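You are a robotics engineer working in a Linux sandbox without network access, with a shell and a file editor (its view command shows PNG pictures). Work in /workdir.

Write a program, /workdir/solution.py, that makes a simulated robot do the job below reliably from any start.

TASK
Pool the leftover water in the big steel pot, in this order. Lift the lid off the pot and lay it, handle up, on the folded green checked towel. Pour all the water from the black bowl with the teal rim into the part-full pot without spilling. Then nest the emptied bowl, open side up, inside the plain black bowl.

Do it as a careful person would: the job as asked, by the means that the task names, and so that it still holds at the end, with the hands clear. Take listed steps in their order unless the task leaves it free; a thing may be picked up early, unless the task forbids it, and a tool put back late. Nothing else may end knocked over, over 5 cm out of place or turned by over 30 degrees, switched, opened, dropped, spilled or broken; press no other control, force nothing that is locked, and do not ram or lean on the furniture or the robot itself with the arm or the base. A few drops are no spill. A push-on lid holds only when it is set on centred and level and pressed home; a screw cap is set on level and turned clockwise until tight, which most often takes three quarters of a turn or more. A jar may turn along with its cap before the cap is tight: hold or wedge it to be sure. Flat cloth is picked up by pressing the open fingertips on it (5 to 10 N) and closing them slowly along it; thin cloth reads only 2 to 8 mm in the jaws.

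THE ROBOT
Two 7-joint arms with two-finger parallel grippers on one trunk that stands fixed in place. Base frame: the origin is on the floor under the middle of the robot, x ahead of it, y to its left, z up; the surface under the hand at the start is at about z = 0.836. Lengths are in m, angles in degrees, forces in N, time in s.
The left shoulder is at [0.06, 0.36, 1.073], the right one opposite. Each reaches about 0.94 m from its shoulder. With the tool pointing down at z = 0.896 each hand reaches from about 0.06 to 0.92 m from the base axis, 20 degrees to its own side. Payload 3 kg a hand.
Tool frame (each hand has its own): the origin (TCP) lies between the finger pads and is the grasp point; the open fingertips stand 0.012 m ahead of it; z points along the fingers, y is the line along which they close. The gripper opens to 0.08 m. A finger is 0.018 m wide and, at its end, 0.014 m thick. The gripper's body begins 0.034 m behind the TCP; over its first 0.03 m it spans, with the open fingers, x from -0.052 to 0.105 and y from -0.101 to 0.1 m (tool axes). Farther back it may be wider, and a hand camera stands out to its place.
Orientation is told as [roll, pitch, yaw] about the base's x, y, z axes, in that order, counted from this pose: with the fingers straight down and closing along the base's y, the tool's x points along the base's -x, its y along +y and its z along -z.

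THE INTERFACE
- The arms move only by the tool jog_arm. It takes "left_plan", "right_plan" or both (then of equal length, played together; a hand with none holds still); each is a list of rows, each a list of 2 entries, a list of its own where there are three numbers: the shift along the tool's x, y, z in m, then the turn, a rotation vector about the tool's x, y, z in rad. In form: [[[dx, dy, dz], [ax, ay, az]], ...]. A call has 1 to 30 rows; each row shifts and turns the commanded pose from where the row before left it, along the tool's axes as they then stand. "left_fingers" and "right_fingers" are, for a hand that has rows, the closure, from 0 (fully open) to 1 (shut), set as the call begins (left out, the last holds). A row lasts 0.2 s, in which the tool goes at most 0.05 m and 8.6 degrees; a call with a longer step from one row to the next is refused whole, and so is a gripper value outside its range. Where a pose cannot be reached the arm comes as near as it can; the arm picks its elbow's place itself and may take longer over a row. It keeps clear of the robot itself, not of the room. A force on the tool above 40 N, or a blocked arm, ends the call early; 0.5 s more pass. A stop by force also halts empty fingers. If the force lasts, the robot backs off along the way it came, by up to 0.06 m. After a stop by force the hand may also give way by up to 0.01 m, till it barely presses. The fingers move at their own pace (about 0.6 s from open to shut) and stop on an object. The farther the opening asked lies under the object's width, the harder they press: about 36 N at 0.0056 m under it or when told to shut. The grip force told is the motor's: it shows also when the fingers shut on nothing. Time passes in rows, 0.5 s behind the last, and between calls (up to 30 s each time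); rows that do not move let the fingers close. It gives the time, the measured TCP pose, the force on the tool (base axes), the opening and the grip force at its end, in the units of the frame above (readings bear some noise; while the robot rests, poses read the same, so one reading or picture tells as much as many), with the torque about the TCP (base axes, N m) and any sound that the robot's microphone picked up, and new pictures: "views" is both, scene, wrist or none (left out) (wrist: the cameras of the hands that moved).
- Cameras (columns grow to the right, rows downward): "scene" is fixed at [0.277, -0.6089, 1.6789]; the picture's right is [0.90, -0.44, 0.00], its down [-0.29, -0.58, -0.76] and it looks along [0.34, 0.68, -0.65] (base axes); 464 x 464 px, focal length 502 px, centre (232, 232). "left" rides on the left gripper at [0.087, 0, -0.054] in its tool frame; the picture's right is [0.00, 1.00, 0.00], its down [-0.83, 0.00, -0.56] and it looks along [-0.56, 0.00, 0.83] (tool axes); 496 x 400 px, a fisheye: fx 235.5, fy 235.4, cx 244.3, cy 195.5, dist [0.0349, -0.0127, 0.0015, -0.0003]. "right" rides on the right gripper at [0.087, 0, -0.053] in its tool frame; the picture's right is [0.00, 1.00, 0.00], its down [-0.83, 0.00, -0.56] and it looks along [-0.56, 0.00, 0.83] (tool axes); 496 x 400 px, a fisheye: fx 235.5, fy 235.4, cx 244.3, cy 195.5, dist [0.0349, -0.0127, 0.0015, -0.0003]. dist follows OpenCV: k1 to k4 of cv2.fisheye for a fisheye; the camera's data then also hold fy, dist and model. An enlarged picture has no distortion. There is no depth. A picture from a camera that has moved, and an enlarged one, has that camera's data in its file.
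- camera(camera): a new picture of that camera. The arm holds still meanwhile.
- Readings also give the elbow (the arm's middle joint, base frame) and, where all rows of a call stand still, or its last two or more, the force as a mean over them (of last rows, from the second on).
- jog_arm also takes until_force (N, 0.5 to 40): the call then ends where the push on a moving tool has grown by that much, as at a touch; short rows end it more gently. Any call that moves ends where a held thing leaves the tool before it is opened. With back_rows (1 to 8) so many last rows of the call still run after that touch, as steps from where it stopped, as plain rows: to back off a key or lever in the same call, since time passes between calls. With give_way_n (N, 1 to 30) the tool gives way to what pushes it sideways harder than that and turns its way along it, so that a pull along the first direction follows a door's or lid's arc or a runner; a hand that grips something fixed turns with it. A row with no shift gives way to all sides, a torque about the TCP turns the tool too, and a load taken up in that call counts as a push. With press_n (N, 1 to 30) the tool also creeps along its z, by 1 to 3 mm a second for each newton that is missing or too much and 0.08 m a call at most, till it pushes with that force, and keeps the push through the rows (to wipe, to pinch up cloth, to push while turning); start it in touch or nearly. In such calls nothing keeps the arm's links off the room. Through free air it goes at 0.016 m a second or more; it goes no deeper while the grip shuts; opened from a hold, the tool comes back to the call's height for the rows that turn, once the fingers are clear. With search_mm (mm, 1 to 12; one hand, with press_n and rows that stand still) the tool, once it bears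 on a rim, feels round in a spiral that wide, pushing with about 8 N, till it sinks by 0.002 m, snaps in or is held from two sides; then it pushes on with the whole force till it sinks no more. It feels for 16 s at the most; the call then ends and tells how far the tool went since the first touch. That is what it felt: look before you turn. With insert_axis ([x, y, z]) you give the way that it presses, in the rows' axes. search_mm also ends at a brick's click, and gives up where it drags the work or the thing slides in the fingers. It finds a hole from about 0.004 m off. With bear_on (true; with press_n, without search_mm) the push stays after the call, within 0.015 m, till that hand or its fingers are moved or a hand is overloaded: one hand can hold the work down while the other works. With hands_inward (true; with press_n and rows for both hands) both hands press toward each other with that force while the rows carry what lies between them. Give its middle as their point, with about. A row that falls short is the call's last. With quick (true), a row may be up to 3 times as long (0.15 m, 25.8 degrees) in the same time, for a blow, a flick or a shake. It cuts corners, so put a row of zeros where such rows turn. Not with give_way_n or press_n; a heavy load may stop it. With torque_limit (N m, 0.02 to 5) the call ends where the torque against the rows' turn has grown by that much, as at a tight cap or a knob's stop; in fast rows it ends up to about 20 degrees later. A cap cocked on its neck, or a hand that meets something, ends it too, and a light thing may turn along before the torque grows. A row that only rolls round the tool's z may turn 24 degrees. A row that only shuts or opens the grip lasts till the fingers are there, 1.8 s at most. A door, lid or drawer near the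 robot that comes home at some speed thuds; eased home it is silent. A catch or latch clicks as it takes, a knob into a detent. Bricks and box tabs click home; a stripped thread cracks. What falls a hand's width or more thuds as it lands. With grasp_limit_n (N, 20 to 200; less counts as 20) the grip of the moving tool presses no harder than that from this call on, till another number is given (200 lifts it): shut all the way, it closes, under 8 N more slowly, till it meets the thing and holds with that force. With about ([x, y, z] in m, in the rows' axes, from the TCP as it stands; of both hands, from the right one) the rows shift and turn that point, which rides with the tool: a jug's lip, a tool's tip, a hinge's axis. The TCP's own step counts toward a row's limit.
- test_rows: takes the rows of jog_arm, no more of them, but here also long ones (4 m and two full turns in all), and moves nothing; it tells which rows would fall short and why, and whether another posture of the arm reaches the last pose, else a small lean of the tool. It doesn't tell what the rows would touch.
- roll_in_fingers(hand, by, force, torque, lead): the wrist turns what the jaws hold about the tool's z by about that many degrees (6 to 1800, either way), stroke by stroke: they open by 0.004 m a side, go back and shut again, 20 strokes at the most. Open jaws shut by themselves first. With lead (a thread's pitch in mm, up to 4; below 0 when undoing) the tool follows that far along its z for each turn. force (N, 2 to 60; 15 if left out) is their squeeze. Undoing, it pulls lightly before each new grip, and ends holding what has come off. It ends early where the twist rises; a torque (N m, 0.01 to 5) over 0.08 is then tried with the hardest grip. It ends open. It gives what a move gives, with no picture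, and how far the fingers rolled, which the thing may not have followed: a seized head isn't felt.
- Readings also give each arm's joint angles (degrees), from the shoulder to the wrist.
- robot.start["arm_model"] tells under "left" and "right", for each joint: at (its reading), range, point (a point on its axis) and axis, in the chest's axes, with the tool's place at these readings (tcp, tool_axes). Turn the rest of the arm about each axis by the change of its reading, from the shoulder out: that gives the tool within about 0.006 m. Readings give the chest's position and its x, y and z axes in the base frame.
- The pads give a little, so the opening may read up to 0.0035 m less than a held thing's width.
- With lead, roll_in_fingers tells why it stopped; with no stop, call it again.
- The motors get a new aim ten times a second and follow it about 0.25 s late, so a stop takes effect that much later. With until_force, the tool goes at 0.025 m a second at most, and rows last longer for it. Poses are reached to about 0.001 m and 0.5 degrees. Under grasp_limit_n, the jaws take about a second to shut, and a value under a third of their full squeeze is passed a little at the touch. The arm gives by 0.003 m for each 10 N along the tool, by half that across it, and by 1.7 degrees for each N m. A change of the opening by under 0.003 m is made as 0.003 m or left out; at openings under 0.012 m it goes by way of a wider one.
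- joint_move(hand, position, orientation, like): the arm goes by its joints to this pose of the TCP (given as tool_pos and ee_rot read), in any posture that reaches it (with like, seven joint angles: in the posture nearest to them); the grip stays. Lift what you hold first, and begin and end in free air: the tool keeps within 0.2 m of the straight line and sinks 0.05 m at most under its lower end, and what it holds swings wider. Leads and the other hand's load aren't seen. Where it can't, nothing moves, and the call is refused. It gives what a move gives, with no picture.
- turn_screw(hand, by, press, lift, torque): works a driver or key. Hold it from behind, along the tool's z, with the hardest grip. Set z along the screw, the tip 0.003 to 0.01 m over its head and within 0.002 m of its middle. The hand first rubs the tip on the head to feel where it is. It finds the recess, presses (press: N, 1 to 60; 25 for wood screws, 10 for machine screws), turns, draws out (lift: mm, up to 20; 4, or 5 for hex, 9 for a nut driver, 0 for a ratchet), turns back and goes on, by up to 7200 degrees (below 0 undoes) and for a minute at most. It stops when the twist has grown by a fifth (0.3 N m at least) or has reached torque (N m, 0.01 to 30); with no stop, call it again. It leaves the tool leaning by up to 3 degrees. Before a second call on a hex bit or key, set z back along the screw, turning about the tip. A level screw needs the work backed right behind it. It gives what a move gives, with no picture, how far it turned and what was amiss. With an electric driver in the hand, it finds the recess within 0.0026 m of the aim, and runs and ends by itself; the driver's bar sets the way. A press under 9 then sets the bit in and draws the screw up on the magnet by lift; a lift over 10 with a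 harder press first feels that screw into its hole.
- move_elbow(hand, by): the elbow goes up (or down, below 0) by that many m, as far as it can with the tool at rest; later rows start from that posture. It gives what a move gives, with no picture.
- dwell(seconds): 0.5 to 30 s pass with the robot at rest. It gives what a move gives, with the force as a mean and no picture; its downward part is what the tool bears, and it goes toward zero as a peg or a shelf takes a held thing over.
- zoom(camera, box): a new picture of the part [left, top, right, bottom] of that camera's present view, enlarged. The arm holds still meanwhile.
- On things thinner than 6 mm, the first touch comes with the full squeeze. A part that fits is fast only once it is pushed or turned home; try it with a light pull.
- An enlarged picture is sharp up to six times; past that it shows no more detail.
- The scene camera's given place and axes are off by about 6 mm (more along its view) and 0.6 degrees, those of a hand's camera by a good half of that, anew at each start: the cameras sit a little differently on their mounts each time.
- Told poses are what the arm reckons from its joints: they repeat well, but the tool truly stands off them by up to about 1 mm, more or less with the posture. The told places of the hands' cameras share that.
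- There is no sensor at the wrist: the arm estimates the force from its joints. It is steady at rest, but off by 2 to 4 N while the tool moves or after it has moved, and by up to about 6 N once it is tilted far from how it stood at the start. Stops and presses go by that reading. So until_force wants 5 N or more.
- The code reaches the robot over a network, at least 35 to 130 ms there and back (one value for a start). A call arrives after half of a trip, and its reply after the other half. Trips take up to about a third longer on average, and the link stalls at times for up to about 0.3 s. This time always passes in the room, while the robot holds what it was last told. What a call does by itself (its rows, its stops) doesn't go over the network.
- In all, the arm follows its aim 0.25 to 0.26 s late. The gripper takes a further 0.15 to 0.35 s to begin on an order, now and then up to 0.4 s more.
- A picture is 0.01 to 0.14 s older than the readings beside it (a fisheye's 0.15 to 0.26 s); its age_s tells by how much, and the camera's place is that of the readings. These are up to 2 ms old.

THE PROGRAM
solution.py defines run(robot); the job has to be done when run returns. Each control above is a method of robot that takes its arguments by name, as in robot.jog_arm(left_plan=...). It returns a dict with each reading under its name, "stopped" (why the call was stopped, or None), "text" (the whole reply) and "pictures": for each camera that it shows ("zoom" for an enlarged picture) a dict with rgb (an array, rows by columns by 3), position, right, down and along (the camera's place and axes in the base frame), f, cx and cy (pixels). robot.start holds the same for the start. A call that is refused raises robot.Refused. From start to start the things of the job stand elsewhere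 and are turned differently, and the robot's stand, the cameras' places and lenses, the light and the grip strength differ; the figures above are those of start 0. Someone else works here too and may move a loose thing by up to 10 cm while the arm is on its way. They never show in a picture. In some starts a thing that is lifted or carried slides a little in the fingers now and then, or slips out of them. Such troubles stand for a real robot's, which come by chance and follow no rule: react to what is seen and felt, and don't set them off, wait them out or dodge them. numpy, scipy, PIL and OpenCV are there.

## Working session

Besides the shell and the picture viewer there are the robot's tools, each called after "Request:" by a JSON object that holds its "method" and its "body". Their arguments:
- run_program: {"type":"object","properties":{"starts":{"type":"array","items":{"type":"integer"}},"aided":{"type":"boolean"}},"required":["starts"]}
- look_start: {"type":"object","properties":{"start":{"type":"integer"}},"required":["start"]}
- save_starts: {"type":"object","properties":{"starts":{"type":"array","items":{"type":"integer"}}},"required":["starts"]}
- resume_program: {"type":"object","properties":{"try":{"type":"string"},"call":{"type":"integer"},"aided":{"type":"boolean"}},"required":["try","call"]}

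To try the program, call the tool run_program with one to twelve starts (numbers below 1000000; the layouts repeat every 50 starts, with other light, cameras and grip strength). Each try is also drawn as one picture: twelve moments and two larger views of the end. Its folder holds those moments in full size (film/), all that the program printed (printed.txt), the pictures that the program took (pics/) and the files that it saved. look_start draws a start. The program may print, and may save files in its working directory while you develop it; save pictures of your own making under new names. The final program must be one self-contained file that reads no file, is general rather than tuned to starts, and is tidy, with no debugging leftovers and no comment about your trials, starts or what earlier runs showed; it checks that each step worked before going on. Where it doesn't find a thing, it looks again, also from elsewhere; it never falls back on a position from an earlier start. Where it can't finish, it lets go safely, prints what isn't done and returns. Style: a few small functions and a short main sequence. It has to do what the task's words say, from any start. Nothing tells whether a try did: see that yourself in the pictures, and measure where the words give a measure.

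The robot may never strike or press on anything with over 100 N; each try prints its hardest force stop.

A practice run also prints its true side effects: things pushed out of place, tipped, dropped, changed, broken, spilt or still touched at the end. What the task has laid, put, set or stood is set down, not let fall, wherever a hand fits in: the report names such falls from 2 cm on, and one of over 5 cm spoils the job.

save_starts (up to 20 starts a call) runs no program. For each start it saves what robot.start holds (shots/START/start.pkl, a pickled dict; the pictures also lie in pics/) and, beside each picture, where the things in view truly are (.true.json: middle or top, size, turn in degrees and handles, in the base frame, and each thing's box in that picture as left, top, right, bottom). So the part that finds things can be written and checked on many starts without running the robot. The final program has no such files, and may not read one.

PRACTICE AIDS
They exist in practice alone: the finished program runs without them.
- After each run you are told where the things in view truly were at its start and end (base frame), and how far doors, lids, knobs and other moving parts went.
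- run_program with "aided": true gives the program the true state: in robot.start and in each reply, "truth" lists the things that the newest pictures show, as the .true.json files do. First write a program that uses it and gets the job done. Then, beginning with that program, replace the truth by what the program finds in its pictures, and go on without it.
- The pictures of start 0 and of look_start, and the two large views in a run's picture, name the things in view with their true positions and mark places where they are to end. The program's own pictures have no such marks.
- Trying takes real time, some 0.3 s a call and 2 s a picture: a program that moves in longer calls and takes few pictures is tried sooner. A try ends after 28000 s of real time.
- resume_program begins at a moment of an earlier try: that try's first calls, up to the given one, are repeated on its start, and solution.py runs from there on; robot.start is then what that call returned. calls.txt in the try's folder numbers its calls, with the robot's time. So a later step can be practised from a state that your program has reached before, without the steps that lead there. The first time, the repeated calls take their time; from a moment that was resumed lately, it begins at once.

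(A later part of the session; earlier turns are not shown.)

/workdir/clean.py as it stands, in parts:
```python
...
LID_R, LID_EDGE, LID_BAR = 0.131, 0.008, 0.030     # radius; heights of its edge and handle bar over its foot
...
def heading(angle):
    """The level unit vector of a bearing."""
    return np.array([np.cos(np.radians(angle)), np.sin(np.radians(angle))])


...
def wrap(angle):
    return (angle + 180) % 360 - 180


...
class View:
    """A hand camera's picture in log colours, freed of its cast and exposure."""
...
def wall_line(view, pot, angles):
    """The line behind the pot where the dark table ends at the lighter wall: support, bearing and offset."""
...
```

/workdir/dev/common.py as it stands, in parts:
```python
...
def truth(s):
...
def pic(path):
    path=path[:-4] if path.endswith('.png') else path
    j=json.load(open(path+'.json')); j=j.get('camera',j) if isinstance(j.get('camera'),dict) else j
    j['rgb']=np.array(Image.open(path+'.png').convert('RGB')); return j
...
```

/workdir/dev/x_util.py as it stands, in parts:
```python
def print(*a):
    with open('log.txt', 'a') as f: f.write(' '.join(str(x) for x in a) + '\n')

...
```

Request:
{"method": "run_program", "body": {"starts": [250,251,252,253,254,255,256,257,258,259,260,261]}}

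```text
start 250: the program ran to its end; ended at 181 s after 73 calls; force stops 0; side effects: none; picture: runs/057_start250/film.png
truly, at the start (base frame, m): pot lid middle [0.612, -0.068, 1.026], turned -130.0 degrees; folded tea towel middle [0.613, 0.269, 0.844], turned 51.0 degrees; plastic bowl middle [0.363, 0.285, 0.869], turned 5.0 degrees; stock pot middle [0.612, -0.068, 0.942], turned -82.0 degrees; black bowl top [0.493, 0.526, 0.84], turned -26.0 degrees
truly, at the end (base frame, m): pot lid middle [0.611, 0.267, 0.87], turned -15.0 degrees; plastic bowl middle [0.497, 0.522, 0.878], turned 88.0 degrees; stock pot middle [0.612, -0.068, 0.942], turned -82.0 degrees; black bowl top [0.498, 0.521, 0.84], turned -24.0 degrees; plastic bowl middle [0.498, 0.521, 0.869], turned -24.0 degrees

start 251: the program ran to its end; ended at 187 s after 72 calls; force stops 0; side effects: none; picture: runs/057_start251/film.png
truly, at the start (base frame, m): pot lid middle [0.562, -0.168, 1.026], turned -130.0 degrees; folded tea towel middle [0.63, 0.141, 0.844], turned 169.0 degrees; plastic bowl middle [0.282, 0.092, 0.869], turned 94.0 degrees; stock pot middle [0.562, -0.168, 0.942], turned -82.0 degrees; black bowl top [0.314, 0.329, 0.84], turned 166.0 degrees
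truly, at the end (base frame, m): pot lid middle [0.632, 0.138, 0.87], turned 0.0 degrees; plastic bowl middle [0.314, 0.327, 0.882], turned 134.0 degrees; stock pot middle [0.562, -0.168, 0.942], turned -82.0 degrees; black bowl top [0.313, 0.327, 0.84], turned 168.0 degrees; plastic bowl middle [0.313, 0.327, 0.869], turned 168.0 degrees

start 252: the program ran to its end; ended at 189 s after 74 calls; force stops 0; side effects: none; picture: runs/057_start252/film.png
truly, at the start (base frame, m): pot lid middle [0.562, -0.118, 1.026], turned -130.0 degrees; folded tea towel middle [0.708, 0.282, 0.844], turned -10.0 degrees; plastic bowl middle [0.351, 0.182, 0.869], turned 79.0 degrees; stock pot middle [0.562, -0.118, 0.942], turned -82.0 degrees; black bowl top [0.471, 0.512, 0.84], turned 19.0 degrees
truly, at the end (base frame, m): pot lid middle [0.652, 0.282, 0.87], turned 15.0 degrees; folded tea towel middle [0.708, 0.282, 0.844], turned -10.0 degrees; plastic bowl middle [0.474, 0.511, 0.881], turned -154.0 degrees; stock pot middle [0.562, -0.118, 0.942], turned -82.0 degrees; black bowl top [0.476, 0.508, 0.84], turned 24.0 degrees; plastic bowl middle [0.476, 0.508, 0.869], turned 24.0 degrees

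start 253: the program ran to its end; ended at 180 s after 73 calls; force stops 0; side effects: none; picture: runs/057_start253/film.png
truly, at the start (base frame, m): pot lid middle [0.562, -0.068, 1.026], turned -130.0 degrees; folded tea towel middle [0.61, 0.267, 0.844], turned -18.0 degrees; plastic bowl middle [0.29, 0.015, 0.869], turned -21.0 degrees; stock pot middle [0.562, -0.068, 0.942], turned -82.0 degrees; black bowl top [0.519, 0.499, 0.84], turned 16.0 degrees; plastic bowl middle [0.519, 0.499, 0.869], turned 16.0 degrees
truly, at the end (base frame, m): pot lid middle [0.611, 0.268, 0.87], turned -15.0 degrees; plastic bowl middle [0.521, 0.501, 0.882], turned 49.0 degrees; stock pot middle [0.562, -0.068, 0.942], turned -82.0 degrees; black bowl top [0.522, 0.499, 0.84], turned 17.0 degrees; plastic bowl middle [0.522, 0.499, 0.869], turned 17.0 degrees

start 254: the program ran to its end; ended at 182 s after 73 calls; force stops 0; side effects: none; picture: runs/057_start254/film.png
truly, at the start (base frame, m): pot lid middle [0.562, -0.118, 1.026], turned -130.0 degrees; folded tea towel middle [0.617, 0.443, 0.844], turned 126.0 degrees; plastic bowl middle [0.43, 0.201, 0.869], turned -128.0 degrees; stock pot middle [0.562, -0.118, 0.942], turned -82.0 degrees; black bowl top [0.305, 0.46, 0.84], turned 42.0 degrees
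truly, at the end (base frame, m): pot lid middle [0.614, 0.439, 0.87], turned 0.0 degrees; plastic bowl middle [0.305, 0.454, 0.881], turned -100.0 degrees; stock pot middle [0.562, -0.118, 0.942], turned -82.0 degrees; black bowl top [0.304, 0.454, 0.84], turned 43.0 degrees; plastic bowl middle [0.304, 0.454, 0.869], turned 43.0 degrees

start 255: the program ran to its end; ended at 196 s after 74 calls; force stops 0; side effects: none; picture: runs/057_start255/film.png
truly, at the start (base frame, m): pot lid middle [0.562, -0.218, 1.026], turned -130.0 degrees; folded tea towel middle [0.595, 0.162, 0.844], turned 48.0 degrees; plastic bowl middle [0.281, -0.097, 0.869], turned -95.0 degrees; stock pot middle [0.562, -0.218, 0.942], turned -82.0 degrees; black bowl top [0.297, 0.228, 0.84], turned -37.0 degrees
truly, at the end (base frame, m): pot lid middle [0.584, 0.167, 0.87], turned -120.0 degrees; plastic bowl middle [0.294, 0.231, 0.877], turned -153.0 degrees; stock pot middle [0.562, -0.218, 0.942], turned -82.0 degrees; black bowl top [0.294, 0.231, 0.84], turned -40.0 degrees; rag bag middle [0.62, 0.72, 0.962], turned -70.0 degrees

start 256: the program ran to its end; ended at 240 s after 98 calls; force stops 0; side effects: none; picture: runs/057_start256/film.png
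truly, at the start (base frame, m): pot lid middle [0.612, -0.068, 1.026], turned -130.0 degrees; folded tea towel middle [0.741, 0.286, 0.844], turned 40.0 degrees; plastic bowl middle [0.329, 0.062, 0.869], turned -79.0 degrees; stock pot middle [0.612, -0.068, 0.942], turned -82.0 degrees; black bowl top [0.346, 0.428, 0.84], turned 49.0 degrees
truly, at the end (base frame, m): pot lid middle [0.711, 0.282, 0.87], turned -90.0 degrees; plastic bowl middle [0.347, 0.423, 0.878], turned -40.0 degrees; stock pot middle [0.612, -0.068, 0.942], turned -82.0 degrees; black bowl top [0.345, 0.423, 0.84], turned 50.0 degrees; plastic bowl middle [0.345, 0.423, 0.869], turned 50.0 degrees
Setback: what was held has left the fingers

start 257: the program ran to its end; ended at 184 s after 74 calls; force stops 0; side effects: none; picture: runs/057_start257/film.png
truly, at the start (base frame, m): pot lid middle [0.562, -0.068, 1.026], turned -130.0 degrees; folded tea towel middle [0.598, 0.41, 0.844], turned 173.0 degrees; plastic bowl middle [0.287, 0.017, 0.869], turned 116.0 degrees; stock pot middle [0.562, -0.068, 0.942], turned -82.0 degrees; black bowl top [0.29, 0.384, 0.84], turned 58.0 degrees
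truly, at the end (base frame, m): pot lid middle [0.597, 0.404, 0.87], turned 0.0 degrees; plastic bowl middle [0.282, 0.383, 0.877], turned 78.0 degrees; stock pot middle [0.562, -0.068, 0.942], turned -82.0 degrees; black bowl top [0.282, 0.383, 0.84], turned 55.0 degrees; plastic bowl middle [0.282, 0.383, 0.869], turned 55.0 degrees

start 258: the program ran to its end; ended at 189 s after 73 calls; force stops 0; side effects: none; picture: runs/057_start258/film.png
truly, at the start (base frame, m): pot lid middle [0.562, -0.118, 1.026], turned -130.0 degrees; folded tea towel middle [0.671, 0.339, 0.844], turned -1.0 degrees; plastic bowl middle [0.305, 0.282, 0.869], turned -98.0 degrees; stock pot middle [0.562, -0.118, 0.942], turned -82.0 degrees; black bowl top [0.369, 0.538, 0.84], turned -8.0 degrees
truly, at the end (base frame, m): pot lid middle [0.659, 0.342, 0.87], turned 0.0 degrees; plastic bowl middle [0.37, 0.538, 0.883], turned -18.0 degrees; stock pot middle [0.562, -0.118, 0.942], turned -82.0 degrees; black bowl top [0.371, 0.536, 0.84], turned -9.0 degrees; plastic bowl middle [0.371, 0.536, 0.869], turned -9.0 degrees

start 259: the program ran to its end; ended at 184 s after 73 calls; force stops 0; side effects: none; picture: runs/057_start259/film.png
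truly, at the start (base frame, m): pot lid middle [0.562, -0.068, 1.026], turned -130.0 degrees; folded tea towel middle [0.651, 0.365, 0.844], turned -74.0 degrees; plastic bowl middle [0.297, 0.146, 0.869], turned 87.0 degrees; stock pot middle [0.562, -0.068, 0.942], turned -82.0 degrees; black bowl top [0.357, 0.361, 0.84], turned -29.0 degrees
truly, at the end (base frame, m): pot lid middle [0.647, 0.362, 0.87], turned 0.0 degrees; plastic bowl middle [0.357, 0.356, 0.881], turned 122.0 degrees; stock pot middle [0.562, -0.068, 0.942], turned -82.0 degrees; black bowl top [0.356, 0.355, 0.84], turned -28.0 degrees; plastic bowl middle [0.356, 0.355, 0.869], turned -28.0 degrees

start 260: the program ran to its end; ended at 178 s after 73 calls; force stops 0; side effects: none; picture: runs/057_start260/film.png
truly, at the start (base frame, m): pot lid middle [0.562, -0.068, 1.026], turned -130.0 degrees; folded tea towel middle [0.703, 0.346, 0.844], turned 31.0 degrees; plastic bowl middle [0.344, 0.255, 0.869], turned 7.0 degrees; stock pot middle [0.562, -0.068, 0.942], turned -82.0 degrees; black bowl top [0.404, 0.527, 0.84], turned -36.0 degrees
truly, at the end (base frame, m): pot lid middle [0.668, 0.344, 0.87], turned -15.0 degrees; plastic bowl middle [0.408, 0.525, 0.881], turned 87.0 degrees; stock pot middle [0.562, -0.068, 0.942], turned -82.0 degrees; black bowl top [0.408, 0.525, 0.84], turned -37.0 degrees; plastic bowl middle [0.408, 0.525, 0.869], turned -37.0 degrees

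start 261: the program ran to its end; ended at 173 s after 71 calls; force stops 0; side effects: none; picture: runs/057_start261/film.png
truly, at the start (base frame, m): pot lid middle [0.597, -0.269, 1.026], turned -175.0 degrees; folded tea towel middle [0.878, 0.016, 0.844], turned 64.0 degrees; plastic bowl middle [0.499, -0.015, 0.869], turned 136.0 degrees; stock pot middle [0.597, -0.269, 0.942], turned -127.0 degrees; black bowl top [0.725, 0.244, 0.84], turned -52.0 degrees; plastic bowl middle [0.725, 0.244, 0.869], turned -52.0 degrees
truly, at the end (base frame, m): pot lid middle [0.874, 0.029, 0.87], turned 177.0 degrees; plastic bowl middle [0.731, 0.238, 0.877], turned -116.0 degrees; stock pot middle [0.597, -0.269, 0.942], turned -127.0 degrees; black bowl top [0.731, 0.239, 0.84], turned -48.0 degrees
```

View /workdir/runs/057_start252/film.png

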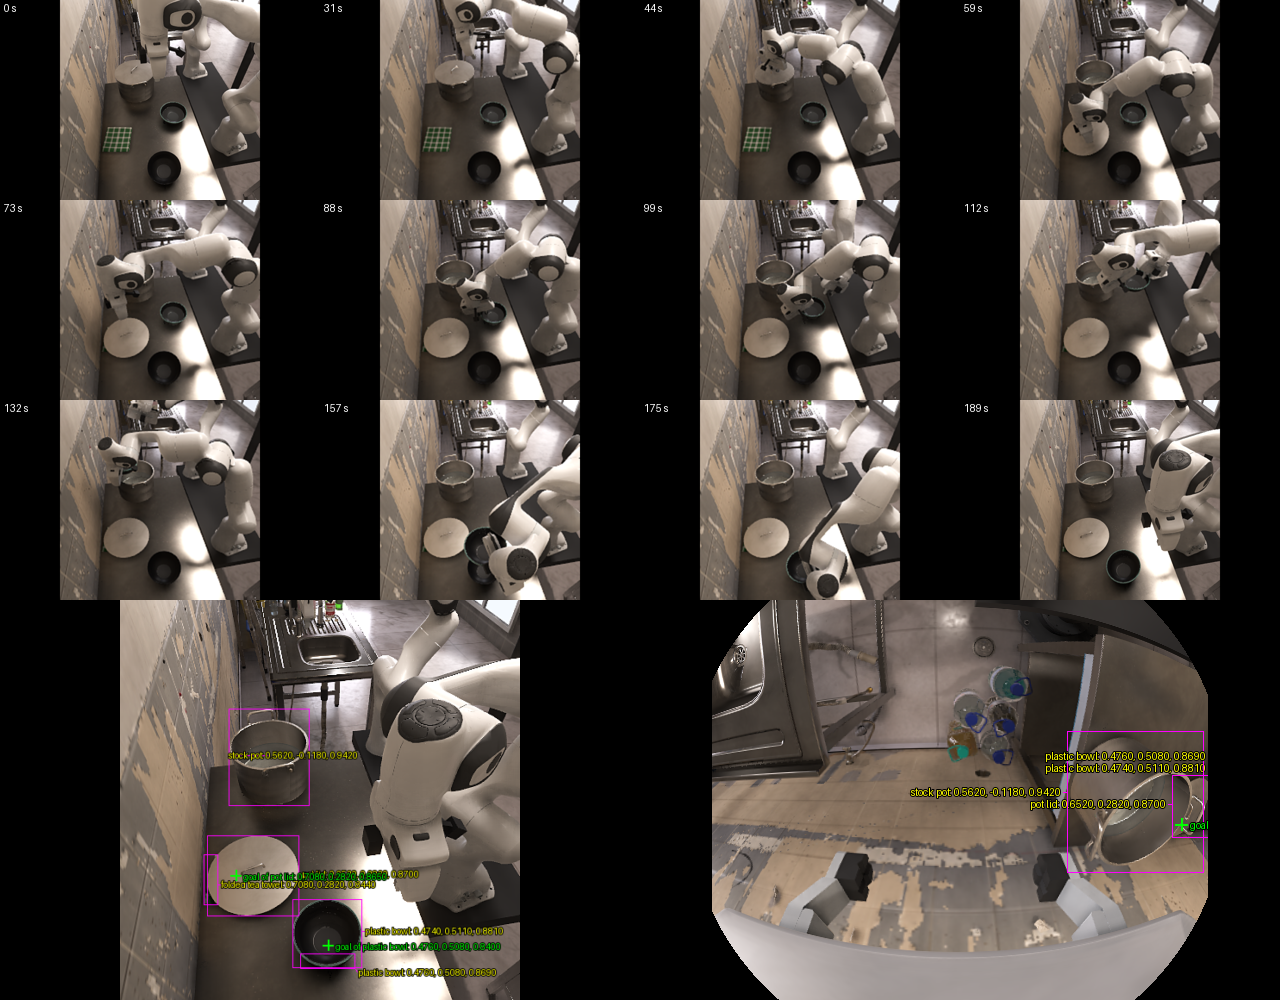

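View /workdir/runs/057_start256/film.png

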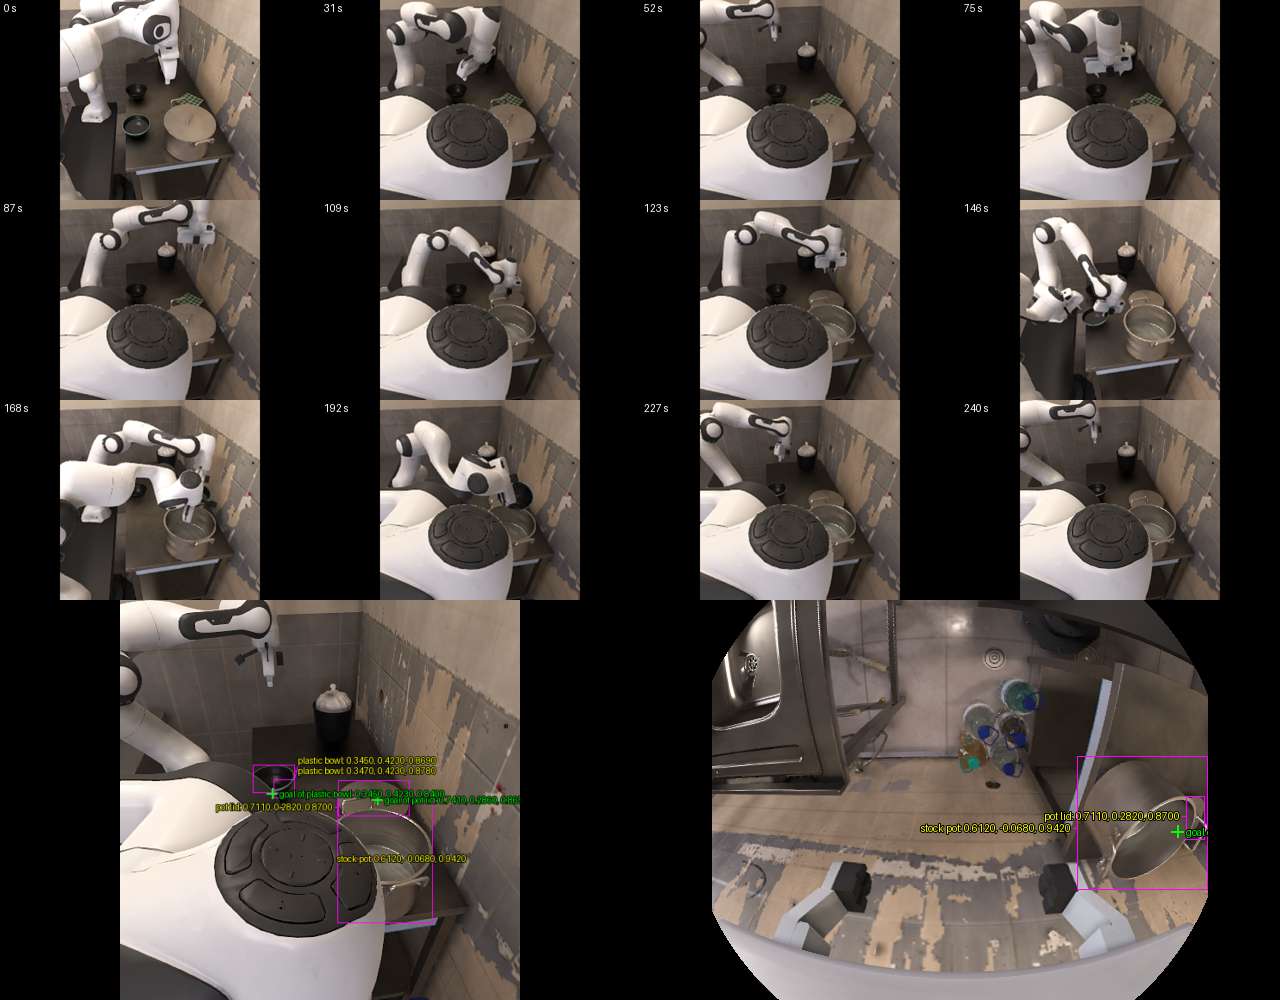

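```bash
cd /workdir; grep -l "^wall" runs/*/printed.txt | while read f; do echo $f; cat $f; done; echo; grep -h "^survey" runs/0[345]*/log.txt | awk '{print $5}' | sort -n | awk '{a[NR]=$1} END{print NR, a[1], a[int(NR*.1)], a[int(NR*.5)], a[int(NR*.9)], a[NR]}'; cat dev/t_wall.py | head -40; cat dev/common.py
```

```text
runs/035_start1/printed.txt
wall (array([1., 0.]), np.float64(0.7990863884163173)) pot [ 0.557 -0.172]
0.875 [0.794 0.5   0.876] [-2.7 -0.2 -0.4] stopped in row 19 (left hand): the force on the tool changed by as much as was asked; the commanded pose now lies on the row's line, as far along as the tool got
0.93 [0.794 0.501 0.93 ] [-2.7 -0.3 -2. ] stopped in row 18 (left hand): the force on the tool changed by as much as was asked; the commanded pose now lies on the row's line, as far along as the tool got

163 0.235 0.242 0.248 0.254 0.270
import sys,time; sys.path.insert(0,'/workdir/dev')
from common import *
exec(''.join(open('/workdir/dev/'+f).read() for f in ('p1_head.py','p1b_eyes.py','p1c_find.py')))
np.set_printoptions(precision=2,suppress=True,linewidth=200)
o=[]
for s in range(int(sys.argv[1])):
    r=load(s);T=truth(s); t0=time.time()
    sc,(n,d),sup=see_wall([r['pictures'][c] for c in SIDES],T['pot'])
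    k=np.argmax(sup); sup[max(k-5,0):k+6]=0
    o.append('%d: %.0f/%.0f a%.1f d%.0f'%(s,sc,sup.max(),wrap(bearing(n)-T['pot_yaw']-82),1000*(d-n@T['pot'][:2])))
print(' | '.join(o), time.time()-t0)
import json,pickle,numpy as np
def load(s): return pickle.load(open(f'/workdir/shots/{s}/start.pkl','rb'))
def truth(s):
    L=[]
    for c in ('scene','left','right'):
        L+=json.load(open(f'/workdir/shots/{s}/pics/000_{c}.true.json'))['things']
    T={}
    for t in L:
        if t['name']=='black bowl': T['black']=np.array(t['top'])
    for t in L:
        n=t['name']
        if n=='pot lid': T['lid']=np.array(t['centre']);T['lid_yaw']=t['yaw']
        if n=='stock pot': T['pot']=np.array(t['centre']);T['pot_yaw']=t['yaw']
        if n=='folded tea towel': T['towel']=np.array(t['centre']);T['towel_yaw']=t['yaw']
        if n=='plastic bowl' and np.linalg.norm(np.array(t['centre'][:2])-T['black'][:2])>0.02: T['teal']=np.array(t['centre'])
    return T
import cv2
from PIL import Image
def project(p,P):
    d=np.asarray(P,float)-p['position']
    x,y,z=d@np.asarray(p['right']),d@np.asarray(p['down']),d@np.asarray(p['along'])
    if p.get('model')=='fisheye':
        r=np.hypot(x,y)+1e-12; t=np.arctan2(r,z); k=p['dist']
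        td=t*(1+k[0]*t**2+k[1]*t**4+k[2]*t**6+k[3]*t**8)
        return np.stack([p['cx']+p['f']*td*x/r,p['cy']+p['fy']*td*y/r],-1)
    return np.stack([p['cx']+p['f']*x/z,p['cy']+p['f']*y/z],-1)
def topview(p,z,x0,x1,y0,y1,res=0.002):
    xs=np.arange(x1,x0,-res); ys=np.arange(y1,y0,-res)
    X,Y=np.meshgrid(xs,ys,indexing='ij')
    uv=project(p,np.stack([X,Y,X*0+z],-1)).astype(np.float32)
    return cv2.remap(p['rgb'],uv[...,0],uv[...,1],cv2.INTER_LINEAR)
def pic(path):
    path=path[:-4] if path.endswith('.png') else path
    j=json.load(open(path+'.json')); j=j.get('camera',j) if isinstance(j.get('camera'),dict) else j
    j['rgb']=np.array(Image.open(path+'.png').convert('RGB')); return j
def ray(p,uv):
    uv=np.asarray(uv,float); x=(uv[...,0]-p['cx'])/p['f']; y=(uv[...,1]-p['cy'])/p.get('fy',p['f'])
    if p.get('model')=='fisheye':
        td=np.hypot(x,y)+1e-12; t=td.copy(); k=p['dist']
        for _ in range(8): t=td/(1+k[0]*t**2+k[1]*t**4+k[2]*t**6+k[3]*t**8)
        x,y,z=x/td*np.sin(t),y/td*np.sin(t),np.cos(t)
    else: z=np.ones_like(x)
    return x[...,None]*np.array(p['right'])+y[...,None]*np.array(p['down'])+z[...,None]*np.array(p['along'])
def onplane(p,uv,z):
    d=ray(p,uv); o=np.array(p['position']); return o+d*((z-o[2])/d[...,2:3])
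```

Request:
{"method": "save_starts", "body": {"starts": [40,41,42,43,44,45,46,47,48,49]}}

```text
shots/40: start.pkl, pics/000_scene.true.json, pics/000_right.true.json, pics/000_left.true.json
shots/41: start.pkl, pics/000_scene.true.json, pics/000_right.true.json, pics/000_left.true.json
shots/42: start.pkl, pics/000_scene.true.json, pics/000_right.true.json, pics/000_left.true.json
shots/43: start.pkl, pics/000_scene.true.json, pics/000_right.true.json, pics/000_left.true.json
shots/44: start.pkl, pics/000_scene.true.json, pics/000_right.true.json, pics/000_left.true.json
shots/45: start.pkl, pics/000_scene.true.json, pics/000_right.true.json, pics/000_left.true.json
shots/46: start.pkl, pics/000_scene.true.json, pics/000_right.true.json, pics/000_left.true.json
shots/47: start.pkl, pics/000_scene.true.json, pics/000_right.true.json, pics/000_left.true.json
shots/48: start.pkl, pics/000_scene.true.json, pics/000_right.true.json, pics/000_left.true.json
shots/49: start.pkl, pics/000_scene.true.json, pics/000_right.true.json, pics/000_left.true.json
```

```bash
cd /workdir; cat > dev/t_wall2.py <<'EOF'
import sys, glob, pickle
sys.path.insert(0,'/workdir'); sys.path.insert(0,'/workdir/dev')
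from clean import *
from common import pic, truth
from multiprocessing import Pool
np.set_printoptions(precision=1, suppress=True, linewidth=200)
def V(f):
    p = pic(f); return View({k: np.array(v) if isinstance(v, list) else v for k, v in p.items()})
def one(d):
    s = int(d.split('start')[-1]); T = truth(s % 50); a0 = wrap(T['pot_yaw'] + 82); n = heading(a0); w = T['pot'][:2] @ n + 0.246
    fs = [f for f in sorted(glob.glob(d + '/pics/*t.png')) if '/000_' not in f][:5]; out = []
    for f in fs:
        v = V(f); sup, a, off = wall_line(v, T['pot'][:2], np.arange(-8, 9) + round(a0))
        tw = T['towel'][:2]
        out.append((sup, a - a0, 1000 * ((off - tw @ heading(a)) - (w - tw @ n)), v.camera['position'][2]))
    return s, 1000 * (w - T['towel'][:2] @ n - LID_R), np.array(out)
if __name__ == '__main__':
    ds = sorted([d for a in sys.argv[1:] for d in glob.glob(f'/workdir/runs/{a}_start*')], key=lambda s: int(s.split('start')[-1]))
    with Pool(2) as p: R = p.map(one, ds)
    pickle.dump(R, open('/workdir/dev/wall2.pkl', 'wb'))
    for s, room, o in R: print(s, 'room %4.0f' % room, 'sup', o[:, 0], 'ang', o[:, 1], 'err', o[:, 2])
EOF
time python3 dev/t_wall2.py 046 047 049 050 057
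```

```text
202 room  -31 sup [26.4 16.7 13.5 11.5  8. ] ang [ 0.  1.  0.  2. -2.] err [ -2.    1.   -6.   10.1 -92. ]
203 room   67 sup [22.9 17.4 10.9 10.9  9.8] ang [ 0.  0.  2.  1. -1.] err [-10.    0.    0.3   2.2  15.9]
204 room   60 sup [25.1 17.2 17.  13.1  8.7] ang [ 0.  0.  0.  0. -2.] err [-8.  -4.  -8.  -8.  33.6]
205 room   82 sup [24.4 20.1 18.1 13.9  6.3] ang [ 0.  0.  0. -1.  2.] err [-12.   -4.   -8.    2.6   8.8]
206 room  -14 sup [18.3 15.6  1.5 12.1  9.1] ang [ 0.  0.  4.  2. -1.] err [  -6.     4.  -108.4   -2.3    6.2]
207 room   79 sup [21.9 17.3 15.4 11.1  8.2] ang [ 1.  0.  0.  3. -1.] err [ -8.3  -4.   -2.   11.  -89.7]
208 room    6 sup [17.7 17.6  9.  12.4  8.3] ang [ 0.  0.  0.  2. -1.] err [ -6.   -8.  -10.    6.1  26. ]
209 room   26 sup [17.2 14.4 12.3 11.3  8.3] ang [ 0.  1.  0.  1. -1.] err [-4.  -3.5 -4.  -1.5 13.6]
210 room  -26 sup [17.8 15.6 10.1 11.1  8.4] ang [ 0.  0. -1.  3. -1.] err [ -2.  -12.   11.2  -1.5   7.2]
211 room  118 sup [ 6.8 14.7  5.3  2.1  7.3] ang [ 1.  1.  6. -6.  2.] err [-25.   -3.  -23.9  73.8 -14. ]
212 room  -21 sup [22.2 14.5 10.4  9.1  7.6] ang [ 0.  0.  0.  0. -2.] err [ 0.  -4.   0.  -2.  36.1]
213 room   12 sup [19.1 15.3 12.1  9.5  8. ] ang [ 1.  0.  0.  1. -2.] err [-11.1  -6.  -10.  -15.1  28.4]
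214 room   19 sup [26.4 15.2 14.6 14.1  7.9] ang [ 0.  1.  0.  0. -2.] err [ -4.  -15.7   0.    0.   39.6]
215 room  134 sup [19.5 15.7 15.2 12.2  8.1] ang [ 0.  0.  0.  0. -2.] err [-10.   -4.   -8.   -6.   41.6]
216 room  -23 sup [17.2 12.8 10.9 12.1  7.7] ang [ 0.  0.  2.  0. -1.] err [-6.  -4.   2.6 12.  11.8]
217 room  112 sup [19.6 15.7  0.5 10.6  9. ] ang [ 0. -1. -6.  3. -1.] err [ 0.   3.5 -7.   7.5 13.5]
218 room    3 sup [23.2 16.4 13.5 12.7  7.9] ang [ 0.  0.  0.  3. -1.] err [ 2.  -4.   6.   4.3 17.3]
219 room   78 sup [23.3 15.8 17.3 11.4  8.4] ang [-1.  0. -1. -1. -1.] err [-6.7 -4.  -6.7 -0.7 11.3]
220 room   13 sup [20.9 16.6 18.1 13.2  8.3] ang [-1.  0. -1. -1. -1.] err [ 1.7  0.  -6.3  1.7  9.7]
221 room  -11 sup [17.3 13.  13.8 12.2  8.1] ang [0. 0. 0. 0. 0.] err [ 2.  4. -2.  2.  4.]
222 room  152 sup [23.7 15.7 13.7 10.4  5.1] ang [0. 0. 0. 2. 2.] err [-4.  -2.  -8.   5.9  3.9]
223 room  106 sup [12.9 14.6 12.9 12.2  7.9] ang [ 0.  1.  0.  0. -2.] err [-4.   0.1  0.  12.  41.8]
224 room   19 sup [19.4 14.4 15.2 11.4  9.9] ang [ 0.  0.  0.  0. -1.] err [-2.  8. -4. -6.  3.]
225 room  -22 sup [21.1 22.5 16.6 12.8  7.5] ang [ 0. -1.  0.  0.  0.] err [-2.  12.6 -4.  16.  16. ]
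226 room  216 sup [19.2 15.8 15.  12.3  8.4] ang [ 0.  0. -1.  1. -1.] err [-14.  -14.  -12.5   4.4  17.5]
227 room    0 sup [18.8 18.9  5.9 12.6  7.4] ang [ 0.  0.  0.  4. -2.] err [-8.  -6.  -6.   8.2 33.1]
228 room    7 sup [21.1 15.9  1.5 10.9  8.6] ang [ 1.  0. -4.  2. -2.] err [  0.9  -8.  -69.3   1.9  28.3]
229 room  118 sup [19.9 16.4 12.1 11.6  8.7] ang [ 0.  0.  2.  3. -2.] err [-6.  -2.  -1.3  0.1 29.3]
230 room   57 sup [18.5 19.6  8.8  9.1  9.5] ang [ 0.  0.  0.  1. -1.] err [-2.  -4.   2.   2.3  5.7]
231 room   87 sup [18.  15.1 13.9 11.5  9.1] ang [ 0.  0.  0.  0. -2.] err [-12.   -2.   -8.   -8.   34.8]
232 room   -5 sup [18.  12.4 13.6 11.4  7.6] ang [ 0. -1.  0.  1. -1.] err [-4.   9.7  2.   8.3 25.7]
233 room   85 sup [20.8 15.2  9.5  8.1  7.3] ang [ 0.  0.  0.  0. -2.] err [-2.  -2.   4.  10.  50.5]
234 room   45 sup [18.9 12.7 11.9 12.2  9.5] ang [ 0.  1.  2.  2. -1.] err [-8.   2.7  5.4  7.4 15.4]
235 room    1 sup [19.5 16.  10.3 11.4  8.3] ang [ 0.  1.  0.  0. -1.] err [-4.  -1.7 -2.  -8.   7.7]
236 room  -10 sup [19.6 13.4 12.3 12.4  8.7] ang [ 0.  1.  2.  2. -1.] err [-4.  -6.3 -0.5 -4.5  8.3]
237 room   37 sup [21.  17.9 13.4 11.3  8.1] ang [ 0.  0.  0.  0. -1.] err [-6.   0.  -8.   2.   9.1]
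238 room   -5 sup [23.3 16.7 13.3 11.1  9.4] ang [ 0.  0.  1.  2. -2.] err [-6.  -2.  -2.8  4.4 33.8]
239 room   70 sup [19.8 18.  11.9 11.3  8.8] ang [1. 0. 4. 3. 0.] err [-5.3 -4.   1.1 -3.7 -2. ]
240 room   45 sup [18.9 15.  14.3 11.7  7.7] ang [ 0.  0.  0.  1. -1.] err [ -6. -12. -14.  -2.  10.]
241 room   52 sup [21.1 15.8 17.3 14.6  9. ] ang [ 0.  0.  0.  2. -1.] err [ 2.  -6.   2.   2.4  4.8]
242 room  106 sup [19.4 15.5 14.5 14.3  7.8] ang [ 1.  0.  0.  1. -2.] err [-5.9 -2.  -8.  -5.9 29.8]
243 room  116 sup [19.2 15.  12.   9.8  6.9] ang [ 0.  1.  0.  0. -1.] err [ -4.  -12.1  -6.   -2.   12.1]
244 room  139 sup [ 8.7 18.   4.5  1.3  7. ] ang [0. 0. 5. 0. 2.] err [-12.   -2.    0.5  18.    8.6]
245 room  141 sup [19.7 13.  16.1 12.5  8.8] ang [ 0.  1.  0. -1. -2.] err [-12.   -0.1 -12.    2.1  34.3]
246 room  111 sup [13.  16.6  4.2  0.8  5. ] ang [0. 0. 2. 5. 0.] err [ -8.   -8.    1.2 -29.   -4. ]
247 room  146 sup [18.8 20.4 17.7 13.6  5.6] ang [ 0.  0.  0. -1.  2.] err [-4.  -4.  -4.   5.2 11.5]
248 room   72 sup [22.1 16.7  0.3 12.1  7.2] ang [ 0.  0.  8.  0. -2.] err [ -10.    -8.  -156.2  -12.    30.7]
249 room  112 sup [17.8 12.8 12.7 12.3  8.4] ang [0. 0. 0. 3. 0.] err [-2.  -4.  -2.  -1.7  4. ]
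250 room  114 sup [21.1 16.6  0.9 12.1  8.8] ang [ 0.  0.  8.  2. -2.] err [-2.  -8.  31.1 10.2 31.8]
251 room   47 sup [18.3 17.9 16.1 13.3  8.1] ang [ 0.  0. -1.  0. -2.] err [ -6.    4.  -10.6  -4.  -95.2]
252 room  -31 sup [15.6 21.2 13.4 12.3  7.6] ang [ 0.  0.  0.  0. -2.] err [ -2. -12.   0.   0.  32.]
253 room   67 sup [18.2 15.7 15.4 12.5  8.3] ang [ 0.  1.  0.  3. -1.] err [ 2.  -1.8  2.  10.5 13.9]
254 room   60 sup [19.  18.  14.1 12.5  9.6] ang [0. 0. 0. 2. 0.] err [ 4.  -2.   4.  -1.5  2. ]
255 room   82 sup [20.4 14.4 19.6 12.   6.5] ang [0. 1. 0. 2. 1.] err [ -12.    -8.6  -12.     2.8 -110.6]
256 room  -14 sup [17.3 13.9  1.1 11.3  8.5] ang [1. 0. 5. 3. 0.] err [-4.2  6.   7.6  5.6  4. ]
257 room   79 sup [21.2 13.2 11.6 11.6  8.5] ang [ 1.  0.  1.  3. -1.] err [ -8.3  -4.  -10.3  -7.    8.3]
258 room    6 sup [25.  16.7 16.8 11.8  7.4] ang [ 0.  0.  0.  2. -1.] err [ 0.  -6.  -2.   2.1 14. ]
259 room   26 sup [26.6 20.5 15.4 13.1  8.2] ang [ 0.  0.  0.  2. -1.] err [-4.  -6.   0.  -1.1  9.6]
260 room  -26 sup [23.1 13.6  5.9 10.5  7.9] ang [ 0.  1.  0.  0. -2.] err [ 2.  -7.2  6.  12.  32.5]
261 room  118 sup [15.6 17.3  5.   1.5  6. ] ang [0. 2. 6. 0. 0.] err [-2.   2.  10.1 26.   8. ]
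real	0m15.910s
user	0m29.053s
sys	0m0.481s
```

Request:
{"method": "run_program", "body": {"starts": [262,263,264,265,266,267,268,269,270,271,272,273]}}

```text
start 262: the program ran to its end; ended at 191 s after 73 calls; force stops 0; side effects: none; picture: runs/059_start262/film.png
truly, at the start (base frame, m): pot lid middle [0.612, -0.168, 1.026], turned -130.0 degrees; folded tea towel middle [0.748, 0.292, 0.844], turned 0.0 degrees; plastic bowl middle [0.347, 0.068, 0.869], turned 94.0 degrees; stock pot middle [0.612, -0.168, 0.942], turned -82.0 degrees; black bowl top [0.368, 0.312, 0.84], turned -105.0 degrees
truly, at the end (base frame, m): pot lid middle [0.709, 0.291, 0.87], turned 30.0 degrees; folded tea towel middle [0.748, 0.292, 0.844], turned 0.0 degrees; plastic bowl middle [0.362, 0.308, 0.879], turned 124.0 degrees; stock pot middle [0.612, -0.168, 0.942], turned -82.0 degrees; black bowl top [0.36, 0.307, 0.84], turned -101.0 degrees; plastic bowl middle [0.36, 0.307, 0.869], turned -101.0 degrees

start 263: the program ran to its end; ended at 305 s after 104 calls; force stops 0; side effects: none; picture: runs/059_start263/film.png
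truly, at the start (base frame, m): pot lid middle [0.612, -0.168, 1.026], turned -130.0 degrees; folded tea towel middle [0.715, 0.357, 0.844], turned -22.0 degrees; plastic bowl middle [0.32, -0.015, 0.869], turned -88.0 degrees; stock pot middle [0.612, -0.168, 0.942], turned -82.0 degrees; black bowl top [0.325, 0.385, 0.84], turned -80.0 degrees
truly, at the end (base frame, m): pot lid middle [0.706, 0.363, 0.87], turned -30.0 degrees; plastic bowl middle [0.321, 0.383, 0.879], turned -101.0 degrees; stock pot middle [0.612, -0.167, 0.942], turned -82.0 degrees; black bowl top [0.319, 0.383, 0.84], turned -78.0 degrees; plastic bowl middle [0.319, 0.383, 0.869], turned -78.0 degrees
Setback: what was held has left the fingers

start 264: the program ran to its end; ended at 187 s after 73 calls; force stops 0; side effects: none; picture: runs/059_start264/film.png
truly, at the start (base frame, m): pot lid middle [0.562, -0.168, 1.026], turned -130.0 degrees; folded tea towel middle [0.658, 0.391, 0.844], turned 61.0 degrees; plastic bowl middle [0.287, 0.12, 0.869], turned -157.0 degrees; stock pot middle [0.562, -0.168, 0.942], turned -82.0 degrees; black bowl top [0.357, 0.363, 0.84], turned 49.0 degrees; plastic bowl middle [0.357, 0.363, 0.869], turned 49.0 degrees
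truly, at the end (base frame, m): pot lid middle [0.659, 0.384, 0.87], turned 0.0 degrees; plastic bowl middle [0.354, 0.355, 0.881], turned -138.0 degrees; stock pot middle [0.562, -0.168, 0.942], turned -82.0 degrees; black bowl top [0.353, 0.354, 0.84], turned 50.0 degrees; plastic bowl middle [0.353, 0.354, 0.869], turned 50.0 degrees

start 265: the program ran to its end; ended at 189 s after 73 calls; force stops 0; side effects: none; picture: runs/059_start265/film.png
truly, at the start (base frame, m): pot lid middle [0.562, -0.118, 1.026], turned -130.0 degrees; folded tea towel middle [0.543, 0.445, 0.844], turned -17.0 degrees; plastic bowl middle [0.405, 0.195, 0.869], turned -130.0 degrees; stock pot middle [0.562, -0.118, 0.942], turned -82.0 degrees; black bowl top [0.315, 0.5, 0.84], turned 12.0 degrees; plastic bowl middle [0.315, 0.5, 0.869], turned 12.0 degrees
truly, at the end (base frame, m): pot lid middle [0.539, 0.441, 0.87], turned 0.0 degrees; plastic bowl middle [0.315, 0.492, 0.879], turned -83.0 degrees; stock pot middle [0.562, -0.118, 0.942], turned -82.0 degrees; black bowl top [0.315, 0.492, 0.84], turned 11.0 degrees; plastic bowl middle [0.315, 0.492, 0.869], turned 11.0 degrees

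start 266: the program ran to its end; ended at 190 s after 73 calls; force stops 0; side effects: none; picture: runs/059_start266/film.png
truly, at the start (base frame, m): pot lid middle [0.562, -0.068, 1.026], turned -130.0 degrees; folded tea towel middle [0.7, 0.377, 0.844], turned -38.0 degrees; plastic bowl middle [0.365, 0.258, 0.869], turned -159.0 degrees; stock pot middle [0.562, -0.068, 0.942], turned -82.0 degrees; black bowl top [0.345, 0.596, 0.84], turned -40.0 degrees
truly, at the end (base frame, m): pot lid middle [0.66, 0.381, 0.87], turned 0.0 degrees; folded tea towel middle [0.7, 0.377, 0.844], turned -38.0 degrees; plastic bowl middle [0.351, 0.588, 0.877], turned -85.0 degrees; stock pot middle [0.562, -0.068, 0.942], turned -82.0 degrees; black bowl top [0.351, 0.588, 0.84], turned -40.0 degrees; plastic bowl middle [0.351, 0.588, 0.869], turned -40.0 degrees

start 267: the program ran to its end; ended at 192 s after 73 calls; force stops 0; side effects: none; picture: runs/059_start267/film.png
truly, at the start (base frame, m): pot lid middle [0.612, -0.118, 1.026], turned -130.0 degrees; folded tea towel middle [0.615, 0.312, 0.844], turned -64.0 degrees; plastic bowl middle [0.357, -0.065, 0.869], turned -82.0 degrees; stock pot middle [0.612, -0.118, 0.942], turned -82.0 degrees; black bowl top [0.33, 0.467, 0.84], turned 108.0 degrees
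truly, at the end (base frame, m): pot lid middle [0.616, 0.305, 0.87], turned -15.0 degrees; plastic bowl middle [0.331, 0.464, 0.882], turned -86.0 degrees; stock pot middle [0.612, -0.118, 0.942], turned -82.0 degrees; black bowl top [0.33, 0.462, 0.84], turned 109.0 degrees; plastic bowl middle [0.33, 0.462, 0.869], turned 109.0 degrees

start 268: the program ran to its end; ended at 185 s after 73 calls; force stops 0; side effects: none; picture: runs/059_start268/film.png
truly, at the start (base frame, m): pot lid middle [0.562, -0.068, 1.026], turned -130.0 degrees; folded tea towel middle [0.674, 0.349, 0.844], turned 84.0 degrees; plastic bowl middle [0.291, 0.081, 0.869], turned 13.0 degrees; stock pot middle [0.562, -0.068, 0.942], turned -82.0 degrees; black bowl top [0.412, 0.318, 0.84], turned -35.0 degrees
truly, at the end (base frame, m): pot lid middle [0.663, 0.345, 0.87], turned 0.0 degrees; plastic bowl middle [0.413, 0.316, 0.881], turned 63.0 degrees; stock pot middle [0.562, -0.068, 0.942], turned -82.0 degrees; black bowl top [0.413, 0.315, 0.84], turned -34.0 degrees; plastic bowl middle [0.413, 0.315, 0.869], turned -34.0 degrees

start 269: the program ran to its end; ended at 191 s after 73 calls; force stops 0; side effects: none; picture: runs/059_start269/film.png
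truly, at the start (base frame, m): pot lid middle [0.562, -0.168, 1.026], turned -130.0 degrees; folded tea towel middle [0.599, 0.137, 0.844], turned 103.0 degrees; plastic bowl middle [0.299, 0.134, 0.869], turned 4.0 degrees; stock pot middle [0.562, -0.168, 0.942], turned -82.0 degrees; black bowl top [0.444, 0.402, 0.84], turned -111.0 degrees; plastic bowl middle [0.444, 0.402, 0.869], turned -111.0 degrees
truly, at the end (base frame, m): pot lid middle [0.594, 0.14, 0.87], turned 0.0 degrees; plastic bowl middle [0.45, 0.441, 0.881], turned 61.0 degrees; stock pot middle [0.562, -0.168, 0.942], turned -82.0 degrees; black bowl top [0.449, 0.44, 0.84], turned -105.0 degrees; plastic bowl middle [0.449, 0.44, 0.869], turned -105.0 degrees

start 270: the program ran to its end; ended at 201 s after 73 calls; force stops 0; side effects: none; picture: runs/059_start270/film.png
truly, at the start (base frame, m): pot lid middle [0.562, -0.168, 1.026], turned -130.0 degrees; folded tea towel middle [0.664, 0.388, 0.844], turned -13.0 degrees; plastic bowl middle [0.341, 0.196, 0.869], turned -77.0 degrees; stock pot middle [0.562, -0.168, 0.942], turned -82.0 degrees; black bowl top [0.357, 0.468, 0.84], turned 41.0 degrees
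truly, at the end (base frame, m): pot lid middle [0.66, 0.372, 0.87], turned 30.0 degrees; plastic bowl middle [0.356, 0.464, 0.881], turned -18.0 degrees; stock pot middle [0.562, -0.168, 0.942], turned -82.0 degrees; black bowl top [0.356, 0.463, 0.84], turned 41.0 degrees; plastic bowl middle [0.356, 0.463, 0.869], turned 41.0 degrees

start 271: the program ran to its end; ended at 187 s after 72 calls; force stops 0; side effects: none; picture: runs/059_start271/film.png
truly, at the start (base frame, m): pot lid middle [0.562, -0.118, 1.026], turned -130.0 degrees; folded tea towel middle [0.688, 0.407, 0.844], turned 43.0 degrees; plastic bowl middle [0.32, 0.08, 0.869], turned -90.0 degrees; stock pot middle [0.562, -0.118, 0.942], turned -82.0 degrees; black bowl top [0.375, 0.467, 0.84], turned -158.0 degrees
truly, at the end (base frame, m): pot lid middle [0.66, 0.409, 0.87], turned 0.0 degrees; plastic bowl middle [0.375, 0.461, 0.877], turned -25.0 degrees; stock pot middle [0.562, -0.118, 0.942], turned -82.0 degrees; black bowl top [0.375, 0.461, 0.84], turned -160.0 degrees; plastic bowl middle [0.375, 0.461, 0.869], turned -160.0 degrees

start 272: the program ran to its end; ended at 197 s after 73 calls; force stops 0; side effects: none; picture: runs/059_start272/film.png
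truly, at the start (base frame, m): pot lid middle [0.562, -0.218, 1.026], turned -130.0 degrees; folded tea towel middle [0.525, 0.184, 0.844], turned -22.0 degrees; plastic bowl middle [0.287, 0.068, 0.869], turned -99.0 degrees; stock pot middle [0.562, -0.218, 0.942], turned -82.0 degrees; black bowl top [0.324, 0.285, 0.84], turned 91.0 degrees
truly, at the end (base frame, m): pot lid middle [0.518, 0.181, 0.87], turned -120.0 degrees; plastic bowl middle [0.321, 0.29, 0.877], turned -94.0 degrees; stock pot middle [0.562, -0.218, 0.942], turned -82.0 degrees; black bowl top [0.321, 0.29, 0.84], turned 86.0 degrees; rag bag middle [0.62, 0.72, 0.962], turned -70.0 degrees

start 273: the program ran to its end; ended at 193 s after 73 calls; force stops 0; side effects: none; picture: runs/059_start273/film.png
truly, at the start (base frame, m): pot lid middle [0.562, -0.118, 1.026], turned -130.0 degrees; folded tea towel middle [0.571, 0.448, 0.844], turned 93.0 degrees; plastic bowl middle [0.3, 0.124, 0.869], turned -170.0 degrees; stock pot middle [0.562, -0.118, 0.942], turned -82.0 degrees; black bowl top [0.292, 0.545, 0.84], turned -22.0 degrees
truly, at the end (base frame, m): pot lid middle [0.565, 0.444, 0.87], turned 0.0 degrees; plastic bowl middle [0.292, 0.546, 0.881], turned -101.0 degrees; stock pot middle [0.562, -0.118, 0.942], turned -82.0 degrees; black bowl top [0.293, 0.546, 0.84], turned -22.0 degrees; plastic bowl middle [0.293, 0.546, 0.869], turned -22.0 degrees
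```

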